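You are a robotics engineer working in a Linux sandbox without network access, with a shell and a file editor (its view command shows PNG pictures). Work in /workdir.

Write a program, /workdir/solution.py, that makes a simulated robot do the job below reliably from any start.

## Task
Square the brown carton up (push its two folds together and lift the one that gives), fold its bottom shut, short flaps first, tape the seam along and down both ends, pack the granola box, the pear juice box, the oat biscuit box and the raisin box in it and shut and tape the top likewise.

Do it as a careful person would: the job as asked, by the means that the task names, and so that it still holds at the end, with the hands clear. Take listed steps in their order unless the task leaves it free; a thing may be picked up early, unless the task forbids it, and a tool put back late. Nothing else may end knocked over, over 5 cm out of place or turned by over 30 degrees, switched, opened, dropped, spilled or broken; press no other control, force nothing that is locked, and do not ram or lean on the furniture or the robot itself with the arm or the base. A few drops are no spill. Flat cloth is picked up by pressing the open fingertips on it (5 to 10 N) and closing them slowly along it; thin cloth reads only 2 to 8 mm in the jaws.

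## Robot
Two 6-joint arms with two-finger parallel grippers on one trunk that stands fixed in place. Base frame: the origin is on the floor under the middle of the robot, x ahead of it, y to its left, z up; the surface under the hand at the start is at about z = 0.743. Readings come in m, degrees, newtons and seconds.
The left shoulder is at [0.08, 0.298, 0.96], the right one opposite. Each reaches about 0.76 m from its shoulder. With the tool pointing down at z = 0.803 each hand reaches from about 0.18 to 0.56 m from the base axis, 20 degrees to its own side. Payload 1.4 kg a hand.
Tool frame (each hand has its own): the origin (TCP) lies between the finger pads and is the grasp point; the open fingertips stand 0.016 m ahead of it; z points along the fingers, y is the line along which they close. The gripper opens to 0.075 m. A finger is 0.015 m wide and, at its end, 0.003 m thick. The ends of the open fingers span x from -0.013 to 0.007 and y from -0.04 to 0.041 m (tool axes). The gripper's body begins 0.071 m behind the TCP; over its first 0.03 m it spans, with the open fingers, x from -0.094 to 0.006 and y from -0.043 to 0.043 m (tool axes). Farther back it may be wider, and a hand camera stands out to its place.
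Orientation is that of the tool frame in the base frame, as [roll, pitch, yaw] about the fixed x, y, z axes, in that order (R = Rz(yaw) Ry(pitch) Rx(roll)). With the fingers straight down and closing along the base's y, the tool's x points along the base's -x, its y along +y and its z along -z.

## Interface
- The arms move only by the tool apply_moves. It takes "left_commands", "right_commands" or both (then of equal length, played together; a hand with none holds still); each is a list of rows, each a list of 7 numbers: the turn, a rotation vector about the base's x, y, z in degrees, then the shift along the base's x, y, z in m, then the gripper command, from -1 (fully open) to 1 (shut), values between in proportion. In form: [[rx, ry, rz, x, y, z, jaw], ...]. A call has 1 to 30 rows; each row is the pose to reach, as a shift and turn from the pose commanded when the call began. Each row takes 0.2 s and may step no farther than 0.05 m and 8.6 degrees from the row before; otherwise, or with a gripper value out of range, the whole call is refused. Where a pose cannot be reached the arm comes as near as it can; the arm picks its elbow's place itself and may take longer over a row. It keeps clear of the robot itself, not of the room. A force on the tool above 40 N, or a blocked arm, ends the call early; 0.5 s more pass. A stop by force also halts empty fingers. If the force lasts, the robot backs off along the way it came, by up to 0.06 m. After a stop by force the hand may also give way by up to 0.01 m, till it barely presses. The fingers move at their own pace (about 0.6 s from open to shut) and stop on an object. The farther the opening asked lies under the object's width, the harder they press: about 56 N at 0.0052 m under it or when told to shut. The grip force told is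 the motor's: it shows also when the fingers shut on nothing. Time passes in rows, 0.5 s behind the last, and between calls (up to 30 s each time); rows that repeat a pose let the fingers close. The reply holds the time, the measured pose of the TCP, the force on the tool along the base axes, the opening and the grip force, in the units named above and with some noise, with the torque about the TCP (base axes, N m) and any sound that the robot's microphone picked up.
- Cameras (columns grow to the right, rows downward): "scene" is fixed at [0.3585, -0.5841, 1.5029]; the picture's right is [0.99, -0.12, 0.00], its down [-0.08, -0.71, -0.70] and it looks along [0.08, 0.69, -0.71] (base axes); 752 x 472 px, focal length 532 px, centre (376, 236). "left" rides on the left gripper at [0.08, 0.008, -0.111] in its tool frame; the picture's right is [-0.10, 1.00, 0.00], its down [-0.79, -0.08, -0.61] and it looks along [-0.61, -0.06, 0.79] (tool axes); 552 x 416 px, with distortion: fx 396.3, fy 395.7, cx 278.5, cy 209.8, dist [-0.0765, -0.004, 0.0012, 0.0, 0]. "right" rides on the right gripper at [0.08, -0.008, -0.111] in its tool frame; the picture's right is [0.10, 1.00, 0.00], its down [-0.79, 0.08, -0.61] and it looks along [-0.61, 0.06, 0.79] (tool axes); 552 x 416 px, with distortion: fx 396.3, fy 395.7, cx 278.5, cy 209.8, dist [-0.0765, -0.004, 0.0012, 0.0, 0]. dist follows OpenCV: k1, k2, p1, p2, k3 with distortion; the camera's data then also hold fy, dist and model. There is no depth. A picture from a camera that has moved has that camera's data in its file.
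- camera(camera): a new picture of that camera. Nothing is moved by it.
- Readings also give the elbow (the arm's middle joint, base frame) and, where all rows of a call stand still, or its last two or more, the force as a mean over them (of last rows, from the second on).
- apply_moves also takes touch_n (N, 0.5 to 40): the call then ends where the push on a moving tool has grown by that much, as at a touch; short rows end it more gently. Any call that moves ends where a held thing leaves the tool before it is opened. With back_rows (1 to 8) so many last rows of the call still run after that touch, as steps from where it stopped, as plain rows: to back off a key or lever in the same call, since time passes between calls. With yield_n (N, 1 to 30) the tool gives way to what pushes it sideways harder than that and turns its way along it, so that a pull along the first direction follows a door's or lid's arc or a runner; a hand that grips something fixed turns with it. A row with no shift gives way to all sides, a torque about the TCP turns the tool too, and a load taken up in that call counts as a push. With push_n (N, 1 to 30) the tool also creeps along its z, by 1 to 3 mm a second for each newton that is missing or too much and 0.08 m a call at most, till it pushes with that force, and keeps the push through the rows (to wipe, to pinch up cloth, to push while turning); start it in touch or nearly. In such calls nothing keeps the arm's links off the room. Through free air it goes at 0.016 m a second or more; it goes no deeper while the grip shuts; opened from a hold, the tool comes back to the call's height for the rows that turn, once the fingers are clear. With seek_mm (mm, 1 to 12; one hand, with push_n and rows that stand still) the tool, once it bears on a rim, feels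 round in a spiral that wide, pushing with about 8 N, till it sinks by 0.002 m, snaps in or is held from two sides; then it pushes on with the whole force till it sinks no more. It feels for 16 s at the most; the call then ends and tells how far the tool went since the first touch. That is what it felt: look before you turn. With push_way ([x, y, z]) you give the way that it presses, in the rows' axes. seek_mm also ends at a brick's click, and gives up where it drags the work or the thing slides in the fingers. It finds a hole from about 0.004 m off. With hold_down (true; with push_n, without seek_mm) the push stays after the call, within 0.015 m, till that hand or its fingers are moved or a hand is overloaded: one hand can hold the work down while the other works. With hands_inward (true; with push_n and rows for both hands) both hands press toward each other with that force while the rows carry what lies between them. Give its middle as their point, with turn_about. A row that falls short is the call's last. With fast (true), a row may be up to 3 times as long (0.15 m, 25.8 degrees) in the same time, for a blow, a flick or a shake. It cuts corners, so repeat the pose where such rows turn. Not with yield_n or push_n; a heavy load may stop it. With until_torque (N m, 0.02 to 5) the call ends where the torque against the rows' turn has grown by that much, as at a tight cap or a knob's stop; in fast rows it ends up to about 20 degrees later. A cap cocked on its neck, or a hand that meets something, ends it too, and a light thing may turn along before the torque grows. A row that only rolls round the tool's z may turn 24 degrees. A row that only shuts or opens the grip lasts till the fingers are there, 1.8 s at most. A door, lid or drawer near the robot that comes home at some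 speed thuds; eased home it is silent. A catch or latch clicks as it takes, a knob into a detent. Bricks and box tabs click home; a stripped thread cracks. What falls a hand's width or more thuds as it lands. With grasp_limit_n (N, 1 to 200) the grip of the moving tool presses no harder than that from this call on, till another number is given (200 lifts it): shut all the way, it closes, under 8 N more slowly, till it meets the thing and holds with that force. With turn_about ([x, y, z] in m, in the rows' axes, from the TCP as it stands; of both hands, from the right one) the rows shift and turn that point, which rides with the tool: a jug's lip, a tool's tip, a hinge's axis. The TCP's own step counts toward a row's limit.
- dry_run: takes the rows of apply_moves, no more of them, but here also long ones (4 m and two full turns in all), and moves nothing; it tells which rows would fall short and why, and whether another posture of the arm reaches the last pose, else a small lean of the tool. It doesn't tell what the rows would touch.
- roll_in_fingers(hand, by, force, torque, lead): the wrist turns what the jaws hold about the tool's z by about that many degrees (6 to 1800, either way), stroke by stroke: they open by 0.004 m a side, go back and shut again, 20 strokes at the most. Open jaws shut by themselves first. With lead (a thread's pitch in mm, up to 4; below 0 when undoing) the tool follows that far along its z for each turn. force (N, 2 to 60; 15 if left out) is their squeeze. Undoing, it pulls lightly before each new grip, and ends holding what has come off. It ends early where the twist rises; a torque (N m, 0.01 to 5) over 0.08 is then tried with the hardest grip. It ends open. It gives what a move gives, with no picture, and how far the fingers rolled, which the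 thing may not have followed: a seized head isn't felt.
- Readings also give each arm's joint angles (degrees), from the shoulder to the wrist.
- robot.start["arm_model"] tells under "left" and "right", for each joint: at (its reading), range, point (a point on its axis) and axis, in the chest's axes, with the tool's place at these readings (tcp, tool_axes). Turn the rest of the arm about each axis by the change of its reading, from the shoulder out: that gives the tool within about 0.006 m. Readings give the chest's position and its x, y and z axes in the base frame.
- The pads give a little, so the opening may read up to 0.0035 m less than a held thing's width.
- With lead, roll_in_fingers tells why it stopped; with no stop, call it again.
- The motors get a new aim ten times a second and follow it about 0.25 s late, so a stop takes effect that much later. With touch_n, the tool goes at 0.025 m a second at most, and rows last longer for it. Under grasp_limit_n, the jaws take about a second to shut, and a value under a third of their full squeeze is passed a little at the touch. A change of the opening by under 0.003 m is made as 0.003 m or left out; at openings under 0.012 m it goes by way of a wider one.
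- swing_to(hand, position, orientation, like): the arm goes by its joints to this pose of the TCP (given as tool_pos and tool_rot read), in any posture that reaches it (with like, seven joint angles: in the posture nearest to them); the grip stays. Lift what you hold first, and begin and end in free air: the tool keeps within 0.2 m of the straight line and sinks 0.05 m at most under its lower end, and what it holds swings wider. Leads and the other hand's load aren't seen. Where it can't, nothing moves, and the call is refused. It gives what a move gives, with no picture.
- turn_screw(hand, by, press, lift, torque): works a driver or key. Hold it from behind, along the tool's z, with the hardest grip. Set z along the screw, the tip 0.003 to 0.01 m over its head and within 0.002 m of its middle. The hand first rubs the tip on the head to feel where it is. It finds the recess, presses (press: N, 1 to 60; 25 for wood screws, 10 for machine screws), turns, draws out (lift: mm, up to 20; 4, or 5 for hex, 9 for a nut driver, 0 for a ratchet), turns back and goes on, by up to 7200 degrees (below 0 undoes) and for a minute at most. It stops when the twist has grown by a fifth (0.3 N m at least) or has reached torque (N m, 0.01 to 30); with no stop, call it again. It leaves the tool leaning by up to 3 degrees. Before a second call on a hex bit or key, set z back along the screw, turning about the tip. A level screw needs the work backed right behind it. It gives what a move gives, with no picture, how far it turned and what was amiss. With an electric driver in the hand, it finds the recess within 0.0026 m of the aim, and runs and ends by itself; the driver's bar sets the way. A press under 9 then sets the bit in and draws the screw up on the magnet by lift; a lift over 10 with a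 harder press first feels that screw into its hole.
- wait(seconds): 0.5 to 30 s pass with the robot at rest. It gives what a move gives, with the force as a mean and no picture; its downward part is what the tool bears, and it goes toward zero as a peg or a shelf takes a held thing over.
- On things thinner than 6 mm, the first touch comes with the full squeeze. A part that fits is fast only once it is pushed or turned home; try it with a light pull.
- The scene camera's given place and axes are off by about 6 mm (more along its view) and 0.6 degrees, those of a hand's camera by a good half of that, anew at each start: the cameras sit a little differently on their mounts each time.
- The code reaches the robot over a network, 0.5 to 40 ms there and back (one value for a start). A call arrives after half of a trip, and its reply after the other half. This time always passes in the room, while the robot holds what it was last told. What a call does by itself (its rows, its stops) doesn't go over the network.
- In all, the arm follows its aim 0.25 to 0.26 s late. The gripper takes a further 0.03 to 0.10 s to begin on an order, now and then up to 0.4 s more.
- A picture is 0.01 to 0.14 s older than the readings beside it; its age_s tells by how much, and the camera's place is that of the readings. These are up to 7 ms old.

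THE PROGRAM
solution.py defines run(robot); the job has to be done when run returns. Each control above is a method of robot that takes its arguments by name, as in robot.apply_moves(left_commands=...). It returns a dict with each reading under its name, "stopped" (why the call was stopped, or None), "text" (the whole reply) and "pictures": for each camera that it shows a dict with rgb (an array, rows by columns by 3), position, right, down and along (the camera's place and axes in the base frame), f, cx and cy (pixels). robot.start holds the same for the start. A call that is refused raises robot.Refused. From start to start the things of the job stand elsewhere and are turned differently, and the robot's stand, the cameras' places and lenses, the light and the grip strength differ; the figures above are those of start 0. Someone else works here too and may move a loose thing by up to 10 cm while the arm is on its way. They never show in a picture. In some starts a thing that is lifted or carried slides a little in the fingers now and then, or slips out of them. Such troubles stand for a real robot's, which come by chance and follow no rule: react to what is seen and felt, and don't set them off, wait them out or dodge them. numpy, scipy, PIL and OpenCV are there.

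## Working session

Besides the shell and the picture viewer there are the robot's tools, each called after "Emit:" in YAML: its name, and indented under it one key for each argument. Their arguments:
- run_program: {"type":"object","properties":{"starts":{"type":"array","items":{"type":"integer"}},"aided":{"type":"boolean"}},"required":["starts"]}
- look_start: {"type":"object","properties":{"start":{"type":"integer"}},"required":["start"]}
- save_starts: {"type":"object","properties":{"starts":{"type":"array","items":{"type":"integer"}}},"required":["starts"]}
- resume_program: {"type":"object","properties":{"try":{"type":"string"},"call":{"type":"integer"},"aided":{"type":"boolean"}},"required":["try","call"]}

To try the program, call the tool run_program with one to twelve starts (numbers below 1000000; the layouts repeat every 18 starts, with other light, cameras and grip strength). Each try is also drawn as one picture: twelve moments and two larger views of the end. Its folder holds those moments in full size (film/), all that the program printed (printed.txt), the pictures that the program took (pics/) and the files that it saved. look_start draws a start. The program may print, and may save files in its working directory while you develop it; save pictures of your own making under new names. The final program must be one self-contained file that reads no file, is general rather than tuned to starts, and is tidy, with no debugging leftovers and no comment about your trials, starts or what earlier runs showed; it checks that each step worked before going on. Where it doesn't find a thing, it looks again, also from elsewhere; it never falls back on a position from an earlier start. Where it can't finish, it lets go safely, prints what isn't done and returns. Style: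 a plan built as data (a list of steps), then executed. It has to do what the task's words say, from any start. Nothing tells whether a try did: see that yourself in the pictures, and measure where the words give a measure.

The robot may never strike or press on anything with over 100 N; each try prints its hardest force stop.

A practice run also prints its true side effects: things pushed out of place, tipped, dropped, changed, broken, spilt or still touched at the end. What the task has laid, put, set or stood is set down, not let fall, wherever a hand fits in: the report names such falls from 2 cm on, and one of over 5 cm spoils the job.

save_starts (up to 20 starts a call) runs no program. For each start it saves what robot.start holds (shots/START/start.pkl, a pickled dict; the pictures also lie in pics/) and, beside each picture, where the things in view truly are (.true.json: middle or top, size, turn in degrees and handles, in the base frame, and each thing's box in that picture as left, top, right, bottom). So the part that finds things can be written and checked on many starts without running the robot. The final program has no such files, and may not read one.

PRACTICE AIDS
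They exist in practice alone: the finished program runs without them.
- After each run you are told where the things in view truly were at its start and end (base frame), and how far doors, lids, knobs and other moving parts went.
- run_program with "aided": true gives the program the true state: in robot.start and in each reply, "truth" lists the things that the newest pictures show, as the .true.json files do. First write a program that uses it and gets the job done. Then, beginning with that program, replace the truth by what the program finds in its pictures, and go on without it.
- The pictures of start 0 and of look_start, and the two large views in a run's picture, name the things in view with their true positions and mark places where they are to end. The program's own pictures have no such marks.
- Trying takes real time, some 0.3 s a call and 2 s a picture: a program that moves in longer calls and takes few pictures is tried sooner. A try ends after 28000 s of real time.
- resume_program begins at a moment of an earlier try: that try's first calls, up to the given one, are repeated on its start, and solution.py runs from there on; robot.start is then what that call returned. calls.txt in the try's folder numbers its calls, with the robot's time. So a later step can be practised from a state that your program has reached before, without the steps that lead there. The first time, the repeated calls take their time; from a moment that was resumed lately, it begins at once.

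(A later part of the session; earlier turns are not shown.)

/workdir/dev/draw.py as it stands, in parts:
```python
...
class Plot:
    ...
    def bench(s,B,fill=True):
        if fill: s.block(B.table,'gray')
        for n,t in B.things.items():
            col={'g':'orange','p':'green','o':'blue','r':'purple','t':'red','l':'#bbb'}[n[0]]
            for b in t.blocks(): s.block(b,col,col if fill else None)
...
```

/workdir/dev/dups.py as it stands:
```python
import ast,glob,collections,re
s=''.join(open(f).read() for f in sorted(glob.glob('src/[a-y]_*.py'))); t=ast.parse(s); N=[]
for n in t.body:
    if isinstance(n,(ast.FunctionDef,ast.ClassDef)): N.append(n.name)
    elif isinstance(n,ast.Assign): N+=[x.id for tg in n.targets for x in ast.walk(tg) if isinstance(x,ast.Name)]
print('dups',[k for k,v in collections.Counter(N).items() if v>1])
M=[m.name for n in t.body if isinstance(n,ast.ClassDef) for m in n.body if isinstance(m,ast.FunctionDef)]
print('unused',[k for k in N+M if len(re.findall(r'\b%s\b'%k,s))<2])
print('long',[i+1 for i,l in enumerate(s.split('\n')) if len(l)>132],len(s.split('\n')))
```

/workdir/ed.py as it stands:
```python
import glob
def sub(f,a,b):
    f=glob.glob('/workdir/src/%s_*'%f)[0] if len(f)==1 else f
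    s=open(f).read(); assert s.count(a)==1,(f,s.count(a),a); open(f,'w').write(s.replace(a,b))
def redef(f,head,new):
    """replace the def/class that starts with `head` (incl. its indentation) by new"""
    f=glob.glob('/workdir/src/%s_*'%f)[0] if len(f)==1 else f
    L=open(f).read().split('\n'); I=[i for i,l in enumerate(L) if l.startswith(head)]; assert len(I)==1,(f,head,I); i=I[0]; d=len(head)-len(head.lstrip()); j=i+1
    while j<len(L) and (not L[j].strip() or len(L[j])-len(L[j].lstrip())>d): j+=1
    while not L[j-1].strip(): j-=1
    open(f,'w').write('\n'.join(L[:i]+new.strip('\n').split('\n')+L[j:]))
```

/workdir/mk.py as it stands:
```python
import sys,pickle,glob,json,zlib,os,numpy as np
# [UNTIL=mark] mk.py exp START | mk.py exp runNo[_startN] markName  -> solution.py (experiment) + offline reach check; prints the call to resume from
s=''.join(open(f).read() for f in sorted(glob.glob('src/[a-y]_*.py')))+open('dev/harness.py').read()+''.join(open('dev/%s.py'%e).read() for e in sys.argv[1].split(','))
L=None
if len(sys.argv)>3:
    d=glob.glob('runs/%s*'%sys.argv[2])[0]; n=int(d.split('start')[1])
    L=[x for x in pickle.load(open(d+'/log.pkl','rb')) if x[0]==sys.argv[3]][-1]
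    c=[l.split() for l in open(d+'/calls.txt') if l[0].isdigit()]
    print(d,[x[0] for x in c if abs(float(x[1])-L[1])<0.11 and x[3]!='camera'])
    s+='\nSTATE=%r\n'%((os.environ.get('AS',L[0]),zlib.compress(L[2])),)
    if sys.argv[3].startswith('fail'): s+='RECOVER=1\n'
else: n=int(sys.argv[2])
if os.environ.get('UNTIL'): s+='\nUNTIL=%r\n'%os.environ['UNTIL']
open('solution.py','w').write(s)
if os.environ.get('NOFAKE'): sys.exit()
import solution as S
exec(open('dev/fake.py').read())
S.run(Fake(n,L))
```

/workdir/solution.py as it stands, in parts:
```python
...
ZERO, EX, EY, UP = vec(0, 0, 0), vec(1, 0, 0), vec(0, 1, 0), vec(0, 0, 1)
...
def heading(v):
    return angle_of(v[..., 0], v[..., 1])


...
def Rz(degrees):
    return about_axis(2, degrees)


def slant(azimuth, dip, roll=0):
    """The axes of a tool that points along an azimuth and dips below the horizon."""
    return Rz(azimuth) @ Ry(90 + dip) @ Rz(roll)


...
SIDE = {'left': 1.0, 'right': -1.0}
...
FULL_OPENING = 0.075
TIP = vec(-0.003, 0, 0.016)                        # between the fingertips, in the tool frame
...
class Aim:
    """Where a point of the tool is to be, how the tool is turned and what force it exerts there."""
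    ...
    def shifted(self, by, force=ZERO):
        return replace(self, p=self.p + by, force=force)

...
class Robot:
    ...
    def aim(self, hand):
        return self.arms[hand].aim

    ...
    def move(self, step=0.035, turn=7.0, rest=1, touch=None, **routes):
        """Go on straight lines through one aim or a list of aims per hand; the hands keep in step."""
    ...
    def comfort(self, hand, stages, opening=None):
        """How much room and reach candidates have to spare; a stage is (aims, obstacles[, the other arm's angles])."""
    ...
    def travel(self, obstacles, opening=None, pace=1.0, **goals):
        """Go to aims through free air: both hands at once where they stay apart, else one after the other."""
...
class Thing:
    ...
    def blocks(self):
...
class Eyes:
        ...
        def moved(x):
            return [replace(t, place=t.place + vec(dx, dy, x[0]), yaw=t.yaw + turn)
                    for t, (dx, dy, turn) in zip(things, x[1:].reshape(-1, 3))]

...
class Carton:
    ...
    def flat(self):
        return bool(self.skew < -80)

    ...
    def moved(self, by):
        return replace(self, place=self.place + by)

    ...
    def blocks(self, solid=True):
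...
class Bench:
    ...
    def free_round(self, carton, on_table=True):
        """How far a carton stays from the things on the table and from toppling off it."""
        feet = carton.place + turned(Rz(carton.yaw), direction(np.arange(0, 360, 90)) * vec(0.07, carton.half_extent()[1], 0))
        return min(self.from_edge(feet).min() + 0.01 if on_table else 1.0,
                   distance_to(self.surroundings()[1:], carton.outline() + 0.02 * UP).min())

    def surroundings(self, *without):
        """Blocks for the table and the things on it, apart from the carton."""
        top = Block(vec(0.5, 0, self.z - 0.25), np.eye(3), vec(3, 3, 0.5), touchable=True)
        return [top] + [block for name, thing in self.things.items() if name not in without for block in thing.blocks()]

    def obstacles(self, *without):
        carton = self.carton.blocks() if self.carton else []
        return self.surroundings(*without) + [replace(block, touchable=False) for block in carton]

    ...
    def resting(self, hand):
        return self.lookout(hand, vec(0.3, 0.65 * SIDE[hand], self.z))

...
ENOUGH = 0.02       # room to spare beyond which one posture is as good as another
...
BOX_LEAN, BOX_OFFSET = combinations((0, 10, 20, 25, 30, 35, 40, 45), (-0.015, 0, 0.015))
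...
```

```bash
cd /workdir && cat src/g_shift.py src/h_square.py
```

```text
# ---------------------------------------------------------------- moving the carton between two fingertips

ENOUGH = 0.02       # room to spare beyond which one posture is as good as another
HOLDABLE = 0.005    # the least room with which the fingertips hold the carton well


def slips(aims):
    """Which fingertips would meet the card with their narrow side, which does not grip."""
    return np.abs(aims.R[..., 0] @ unit(aims.force)) > 0.2


def side_of(carton, bearing, aside):
    """Where a fingertip meets the side of the carton that faces a bearing, and which way it pushes."""
    height = 0.0 if carton.flat else carton.centre[2] - carton.place[2] + 0.02 * abs(cos(carton.tip))
    spot = Rz(bearing) @ vec(1, aside, 0) * (carton if carton.flat else replace(carton, skew=0.0)).half_extent()
    return carton.place + Rz(carton.yaw) @ spot + height * UP, -direction(carton.yaw + bearing)


def two_tip_hold(bench, path, bearing, aside=0.0):
    """The best way for both hands to hold the carton along a path, the left one on the side facing a bearing."""
    robot, stages, least = bench.robot, [{} for _ in path], 1.0
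    swivel, dip, roll, share = combinations(range(-90, 91, 15), (25, 40, 55, 70, 85), (0, 180), (0, 0.5, 1))
    for hand, facing in (('left', bearing), ('right', bearing + 180)):
        tests = []
        for carton, stage in zip(path, stages):
            spot, inward = side_of(carton, facing, aside * SIDE[hand])
            R = slant(path[0].yaw + facing + 180 + swivel + share * (carton.yaw - path[0].yaw), dip)
            other = robot.arms['left'].joints(stage['left'])[0] if stage else None
            tests.append((Aim(spot, R @ Rz(heading(inward @ R) + 90 + roll), inward), bench.surroundings() + carton.blocks(), other))
        ends = [(aims.shifted(-0.03 * aims.force), *rest) for aims, *rest in (tests[0], tests[-1])]
        spare = robot.comfort(hand, tests + ends, 0.0)
        # A tip that leans into its push rises as the wrist gives, and would slip over a flat carton.
        awkward = np.abs(cos(swivel) * sin(2 * dip)) / 100 if path[0].flat else np.abs(dip - 45) / 30000
        best = np.argmax(np.minimum(spare, ENOUGH) - awkward - np.abs(swivel) / 30000)
        least = min(least, spare[best], bench.from_edge(ends[0][0].p) if path[0].flat else 1.0)
        for stage, (aims, *_) in zip(stages, tests):
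            stage[hand] = aims[best]
    return least, stages


def miss_between(carton, goal):
    return norm((carton.place - goal.place) * LEVEL) + 0.003 * abs(carton.yaw - goal.yaw)


def plan_shift(bench, goal):
    """The path that brings the carton nearest to the goal in one hold, and the hands' aims along it."""
    start, things = bench.carton, bench.surroundings()[1:]
    spots = [replace(goal, place=goal.place + vec(x, y, 0)) for x, y in ((0, 0), (-0.06, 0), (-0.1, 0.06))]
    paths = [[start.toward(spot, shift * min(1, k * haste), turn * k ** haste) for k in np.linspace(0, 1, 5)]
             for spot in spots for shift, turn, haste in zip(*combinations((1, 0.5), (1, 0.65, 0.35, 0), (1, 2)))]
    options, asides = [], (0, 0.65, -0.65) if start.flat else (0,)
    bearings = (90, 0, 180) if start.flat or start.tip != -90 else (90,)
    for path in sorted(paths, key=lambda path: miss_between(path[-1], goal)):
        gaps = [distance_to(things, carton.outline() + 0.01 * UP).min() for carton in path]
        if (min(gaps) < min(0.008, gaps[0] - 0.003) or bench.from_edge(path[-1].place) < 0.06
                or miss_between(path[-1], goal) > 0.9 * miss_between(start, goal)):
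            continue
        for aside, bearing in itertools.product(asides, bearings):
            options.append((*two_tip_hold(bench, path, bearing, aside), path))
            if options[-1][0] > (3 if start.flat else 1) * HOLDABLE:
                return options[-1][1:]
    if not options or max(option[0] for option in options) < 0:
        raise Cramped('there is no way to slide the carton')
    return max(options, key=lambda option: option[0])[1:]


def each(stage, change):
    return {hand: change(aim) for hand, aim in stage.items()}


def land_on_table(bench, stage):
    """Bring shut fingertips down on the table; gives how far above their aims they come to rest."""
    robot = bench.robot
    robot.travel(bench.obstacles(), 0.0, **each(stage, lambda aim: aim.shifted(0.07 * UP)))
    robot.move(step=0.012, rest=0, **each(stage, lambda aim: aim.shifted(0.035 * UP)))
    robot.move(step=0.004, rest=2, **each(stage, lambda aim: aim.shifted(-0.008 * UP)))
    return {hand: (robot.place(hand) - aim.p) * UP for hand, aim in stage.items()}


def shift_carton(bench, goal):
    """Slide and turn the carton on the table, as far toward the goal as one hold allows."""
    robot, carton = bench.robot, bench.carton
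    stages, path = plan_shift(bench, replace(carton, place=goal.place, yaw=goal.yaw))
    beside = each(stages[0], lambda aim: aim.shifted(-0.028 * aim.force))
    if carton.flat:
        rise = land_on_table(bench, beside)
        stages = [{hand: aim.shifted(rise[hand], aim.force) for hand, aim in stage.items()} for stage in stages]
    else:
        robot.travel(bench.obstacles(), 0.0, **beside)
    squeeze, press = (7, 3 * UP) if carton.flat else (3.5 + 2.5 * carton.based + len(bench.packed), ZERO)
    held = [each(stage, lambda aim: replace(aim, force=squeeze * aim.force - press)) for stage in stages]
    robot.follow([each(held[0], lambda aim: replace(aim, force=share * aim.force)) for share in np.linspace(0, 1, 8)], step=0.005)
    off, inward = {hand: robot.place(hand) - held[0][hand].p for hand in SIDE}, stages[0]['left'].force
    shoved = sum(off.values()) / 2 @ inward * inward
    ends = {hand: held[-1][hand].p + Rz(path[-1].yaw - carton.yaw) @ (off[hand] - shoved) for hand in SIDE}
    bench.carton = path[-1]
    robot.follow(held[1:], step=0.014)
    for _ in range(3):
        lag = {hand: (ends[hand] - robot.place(hand)) * LEVEL for hand in SIDE}
        if not 0.004 < max(map(norm, lag.values())) < 0.07:
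            break
        robot.move(step=0.008, **{hand: robot.aim(hand).shifted(lag[hand], robot.aim(hand).force) for hand in SIDE})
    robot.move(step=0.012, **each(stages[-1], lambda aim: aim.shifted(-0.03 * aim.force)))
    robot.move(rest=0, **each(stages[-1], lambda aim: aim.shifted(0.03 * (UP - aim.force))))
    bench.look()


# ---------------------------------------------------------------- squaring the carton and turning it

FOLDING_PLACE, TAPING_PLACE = (0.43, -0.06, 0), (0.43, -0.15, 46)      # x, y and yaw that suit the arms
PADDLE = vec(0.006, 0, 0.012)      # the narrow side of the shut fingertips
RUN_UP = 0.035                     # how far the right hand comes, pushing the carton up to the left one at the last
OUT_OF_SQUARE = 24                 # as much skew as the short flaps take out when they are folded


def at_folds(flat, wall, force=0.0, gap=0.0):
    """Aims at both folds of a carton that lay flat, once its right wall has risen by an angle."""
    R = Rz(flat.yaw)
    left = flat.place + R @ vec(0, 0.207, 0)
    right = flat.place + R @ vec(0, -0.037 - gap - 0.17 * cos(wall), 0.17 * sin(wall))
    push = unit(left - right) * force
    paddle = R @ Rx(max(-25, 8 - 0.35 * wall)) @ Ry(-0.15 * wall) @ slant(0.2 * max(0, wall - 60) - 75, 90)
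    wrist_roll = inverse('right', right - paddle @ PADDLE, paddle)[0][5]
    paddle = paddle @ Rz(np.clip(Q_MAX[5] - 11 - wrist_roll, -0.3 * wall, 0))
    return {'left': Aim(left, R @ slant(-65, 42, -70), -push * LEVEL - 7 * UP),
            'right': Aim(right - 0.006 * UP * min(1, wall / 8), paddle, push - 4 * UP * (wall == 0), PADDLE)}


def spring_open(robot, stages):
    """Push the folds together and lift the right one until the carton gives."""
    def span():
        return norm(robot.place('left') - robot.place('right'))

    robot.follow(stages(*((0, force) for force in np.linspace(0, 8, 14))), step=0.004)
    at_first = span()
    if at_first < 0.38:
        raise Failed('the fingertips miss the folds')
    for lift, force in ((8, 30), (12, 33), (16, 36)):
        pressing = [(lift, force - less) for less in (20, 10, 5, 2, *[0] * 6)]
        robot.follow(stages(*pressing, (lift + 4, force - 4), (lift + 8, force - 10), (lift + 14, 15), (36, 10)), step=0.012)
        if span() > at_first + 0.03:
            robot.halt('they no longer push')
        if span() < 0.33:
            raise Failed('a fingertip slips off its fold')
        if span() < at_first - 0.009:
            return
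        robot.follow(stages((20, 10), (0, 8)), step=0.012)
    raise Failed('the carton does not give')


def raise_walls(bench, flat):
    """Bring the lying carton's short walls upright, with the left fingertip as a stop at its lower fold."""
    robot, leftward = bench.robot, flat.R[:, 1]
    begin = 0 if bench.carton.flat else max(0, 80 + bench.carton.skew)
    rise = land_on_table(bench, at_folds(flat, begin, gap=RUN_UP))

    def stages(*schedule):
        return [{hand: aim.shifted(rise[hand] * (hand == 'left' or wall == 0), aim.force)
                 for hand, aim in at_folds(flat, wall, force).items()} for wall, force in schedule]

    if begin < 5:
        spring_open(robot, stages)
    else:
        robot.follow(stages((begin, 3)), step=0.005)
    bench.carton = replace(flat.moved(0.085 * leftward), skew=10.0)
    robot.follow(stages(*((wall, 10 - 0.06 * wall) for wall in np.linspace(max(begin, 42), 100, 7))), step=0.012)
    robot.move(right=replace(robot.aim('right'), force=2 * leftward - 8 * UP))        # or its bottom would slide out
    robot.move(left=[robot.aim('left').shifted(away * leftward + up * UP) for away, up in ((0.02, 0.01), (0.05, 0.07), (0.15, 0.18))])


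def set_creases(bench, flat):
    """Push the right wall well past upright and hold it there, so that it springs back to square."""
    robot, leftward = bench.robot, flat.R[:, 1]

    def paddle(wall, slide=0.025, force=ZERO):
        return replace(at_folds(flat.moved(slide * leftward), wall)['right'], force=force)

    robot.move(right=[paddle(105 + 35 * k ** 1.2, 0.04 * k - 0.015, -7 * UP) for k in np.linspace(0, 1, 5)], step=0.012, rest=25)
    bench.carton = replace(flat.moved(0.15 * leftward), skew=0.0)
    robot.move(right=[paddle(wall) for wall in np.linspace(135, 70, 5)], step=0.01)
    robot.move(right=robot.aim('right').shifted(0.03 * UP - 0.05 * leftward))


def flattened(carton):
    """Where a lying carton would be if it fell flat and were pushed a little to the left."""
    return replace(carton.moved((0.012 - WIDTH / 2 * (1 + sin(carton.skew))) * carton.R[:, 1]), skew=FOLDED_FLAT)


def room_to_square(bench, carton):
    flat, leftward = flattened(carton), carton.R[:, 1]
    tube = replace(flat.moved(0.15 * leftward), skew=0.0)
    stages = [at_folds(flat, 0, gap=RUN_UP), *(at_folds(flat, wall) for wall in (0, 50, 100, 140))]
    spare = min(*(bench.robot.comfort(hand, [(stage[hand].shifted(-0.01 * UP), bench.surroundings()[1:]) for stage in stages], 0.0)[0]
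                  for hand in SIDE), bench.free_round(flat.moved(0.09 * leftward), on_table=False), bench.free_round(tube))
    return spare if spare < 0 else min(spare, max(room_to_stand(bench, tube), 0.002))


def square_up(bench):
    if bench.carton.flat:
        bring_carton(bench, (0.45, -0.2, 0), room_to_square)
    if bench.carton.skew < -OUT_OF_SQUARE:
        flat = flattened(bench.carton)
        raise_walls(bench, flat)
        set_creases(bench, flat)
        guesses = [replace(bench.carton.moved(slid * flat.R[:, 1]), skew=skew)
                   for slid in (0, 0.1) for skew in (0.0, -15.0, -35.0, -55.0)]
        bench.look((0.02, 6, 6, 2), guesses + [flat])
    if bench.carton.skew < -OUT_OF_SQUARE:
        raise Failed('the carton springs back')


def pinch_flap(bench, hand, before, pinch):
    robot = bench.robot
    robot.travel(bench.obstacles(), 0.05, **{OTHER[hand]: bench.resting(OTHER[hand]), hand: before})
    robot.settle(hand)
    robot.move(step=0.015, **{hand: pinch})
    robot.grip(**{hand: 0.0})
    if not 0.001 < robot.opening(hand) < 0.01:
        robot.grip(**{hand: 0.05})
        raise Failed('the flap is not between the fingers')


def on_far_flap(carton, hand, pitch, out=0.0):
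    """A hand's aim for pinching the far long flap; its fingers are pitched as if the carton were."""
    side = SIDE[hand]
    return Aim(carton.at(WIDTH / 2, -0.06 * side, HEIGHT / 2 + FLAP - 0.022 + out),
               Rz(carton.yaw) @ Ry(pitch) @ Rx(30 * side) @ Rz(90 * side), point=ZERO)


def raising(hand, lying, standing):
    """A hand's aims for standing the carton up: before the pinch, along the arc, down, and after it."""
    start, end, z = on_far_flap(lying, hand, 103), on_far_flap(standing, hand, 169), lying.place[2]
    aims = [on_far_flap(lying, hand, 110, 0.05).shifted(0.008 * UP)]
    for k in np.linspace(0, 1, 9):
        p = (start.p + (end.p - 0.027 * standing.R[:, 0] - start.p) * k * k) * LEVEL
        aims.append(replace(start.toward(end, k), p=p + (z + (end.p[2] - z) * sin(70 * k) + (start.p[2] - z) * cos(70 * k)) * UP))
    return aims + [end.shifted(-0.007 * standing.R[:, 0]),
                   on_far_flap(standing, hand, 160).shifted(standing.R @ vec(-0.027, 0.05 * SIDE[hand], 0.06))]


def plan_raising(bench, lying):
    """The room to spare, the hand that stands the carton up, and where: as near as may be to where it is folded."""
    nearest, best = replace(lying.moved(-0.03 * direction(lying.yaw)), tip=0.0), (-1.0, None, None)
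    for share, (hand, x, y) in itertools.product((1, 0.5, 0), (('right', 0.41, -0.07), ('left', 0.38, 0.01))):
        standing = nearest.toward(replace(nearest, place=vec(x, y, bench.z), yaw=0.0), share, share)
        other = bench.robot.arms[OTHER[hand]].solve(bench.resting(OTHER[hand]))
        stages = [(aim, bench.surroundings(), other) for aim in raising(hand, lying, standing)[::2]]
        spare = min(bench.free_round(standing), bench.free_round(replace(lying.toward(standing, 0.4, 0.4), tip=lying.tip)) + 0.005,
                    bench.robot.comfort(hand, stages, 0.05)[0])
        best = max(best, (spare, hand, standing), key=lambda option: option[0])
        if spare > 0.016:
            break
    return best


def room_to_stand(bench, lying):
    return plan_raising(bench, lying)[0]


def stand_up(bench):
    """Lift the lying carton by its upper flap until it stands with that end up."""
    robot = bench.robot
    if bench.carton.tip:
        bring_carton(bench, (bench.carton.place[0], -0.07, 0), room_to_stand)
        _, hand, standing = plan_raising(bench, bench.carton)
        before, pinch, *arc, down, after = raising(hand, bench.carton, standing)
        pinch_flap(bench, hand, before, pinch)
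        robot.relax(hand)
        bench.carton = standing
        robot.move(turn=5, step=0.02, rest=0, **{hand: arc})
        robot.move(step=0.008, rest=2, **{hand: down})
        robot.grip(**{hand: 0.05})
        robot.move(**{hand: after})
        bench.look()
    if bench.carton.tip:
        raise Failed('the carton still lies on its side')
```

```bash
cd /workdir && grep -n -B3 -A2 "np.abs(aside) + np.abs(steep - 58)" src/*.py | cut -c1-200; grep -n -B2 -A2 "way, best = np.unravel_index" src/*.py | cut -c1-200;  grep -n -B2 -A2 "left=aims\[np.argmax(np.minimum(spare, ENOUGH))\]" src/*.py | cut -c1-200
```

```text
src/i_fold.py-137-    swivel, dip, roll = combinations(range(-75, 76, 15), range(15, 66, 10), range(-90, 91, 30))
src/i_fold.py-138-    aside, steep = combinations(range(-20, 21, 10), (52, 58, 64))
src/i_fold.py-139-    choices = {'left': (Aim(ZERO, slant(carton.yaw + 180 + swivel, dip, roll)), np.abs(swivel) + np.abs(dip - 35)),
src/i_fold.py:140:               'right': (Aim(ZERO, slant(carton.yaw + aside, steep, 90), point=TIP + 0.039 * EY), np.abs(aside) + np.abs(steep - 58))}
src/i_fold.py-141-    tools, least, other = {}, 1.0, None
src/i_fold.py-142-    for hand, name in (('right', 'near'), ('left', 'far')):
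src/l_boxes.py-98-        spare = np.minimum(ease, ease_of_grasps(bench, goal) - 0.005)
src/l_boxes.py-99-        if spare.max() > 0.004 and suits(goal):
src/l_boxes.py:100:            way, best = np.unravel_index(np.argmax(np.minimum(spare, ENOUGH) - np.abs(BOX_OFFSET) / 5 - BOX_LEAN / 30000), spare.shape)
src/l_boxes.py-101-            return both_ways(box)[way], box_grasps(box)[best], goal
src/l_boxes.py-102-    return None
src/n_pack.py-99-    aims = Aim(carton.at(0, 0, 0.31) - R @ CAMERA, R, point=ZERO)
src/n_pack.py-100-    spare = bench.robot.comfort('left', [(aims, bench.surroundings())], FULL_OPENING)
src/n_pack.py:101:    bench.robot.travel(bench.obstacles(), FULL_OPENING, left=aims[np.argmax(np.minimum(spare, ENOUGH))], right=bench.resting('right'))
src/n_pack.py-102-    view = bench.view('left')
src/n_pack.py-103-    x, y = combinations(np.linspace(-0.45, 0.45, 40), np.linspace(-0.47, 0.47, 56))
```

```bash
cd /workdir && python3 - <<'EOF'
exec(open('ed.py').read())
sub('g','''            tests.append((Aim(spot, R @ Rz(heading(inward @ R) + 90 + roll), inward), bench.surroundings() + carton.blocks(), other))
''','''            aims = Aim(spot, R @ Rz(heading(inward @ R) + 90 + roll), inward)
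            tests.append((aims, bench.surroundings() + carton.blocks(), other))
''')
sub('h','''    robot.move(left=[robot.aim('left').shifted(away * leftward + up * UP) for away, up in ((0.02, 0.01), (0.05, 0.07), (0.15, 0.18))])
''','''    robot.move(left=[robot.aim('left').shifted(away * leftward + up * UP)
                     for away, up in ((0.02, 0.01), (0.05, 0.07), (0.15, 0.18))])
''')
sub('h','''    spare = min(*(bench.robot.comfort(hand, [(stage[hand].shifted(-0.01 * UP), bench.surroundings()[1:]) for stage in stages], 0.0)[0]
                  for hand in SIDE), bench.free_round(flat.moved(0.09 * leftward), on_table=False), bench.free_round(tube))
''','''    things = bench.surroundings()[1:]
    arms = [bench.robot.comfort(hand, [(stage[hand].shifted(-0.01 * UP), things) for stage in stages], 0.0)[0] for hand in SIDE]
    spare = min(*arms, bench.free_round(flat.moved(0.09 * leftward), on_table=False), bench.free_round(tube))
''')
sub('i','''               'right': (Aim(ZERO, slant(carton.yaw + aside, steep, 90), point=TIP + 0.039 * EY), np.abs(aside) + np.abs(steep - 58))}
''','''               'right': (Aim(ZERO, slant(carton.yaw + aside, steep, 90), point=TIP + 0.039 * EY),
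                         np.abs(aside) + np.abs(steep - 58))}
''')
sub('l','''            way, best = np.unravel_index(np.argmax(np.minimum(spare, ENOUGH) - np.abs(BOX_OFFSET) / 5 - BOX_LEAN / 30000), spare.shape)
''','''            merit = np.minimum(spare, ENOUGH) - np.abs(BOX_OFFSET) / 5 - BOX_LEAN / 30000
            way, best = np.unravel_index(np.argmax(merit), merit.shape)
''')
sub('n','''    bench.robot.travel(bench.obstacles(), FULL_OPENING, left=aims[np.argmax(np.minimum(spare, ENOUGH))], right=bench.resting('right'))
''','''    above = aims[np.argmax(np.minimum(spare, ENOUGH))]
    bench.robot.travel(bench.obstacles(), FULL_OPENING, left=above, right=bench.resting('right'))
''')
EOF
python3 mk.py p 3; python3 dev/dups.py; cat src/[a-y]_*.py > solution.py; python3 -m pyflakes solution.py 2>&1 | head; python3 -c "import solution"; cp solution.py old/final_141.py
```

```text
kinematics ok, cpu 75
dups []
unused []
long [] 2617
python3.13: No module named pyflakes
```

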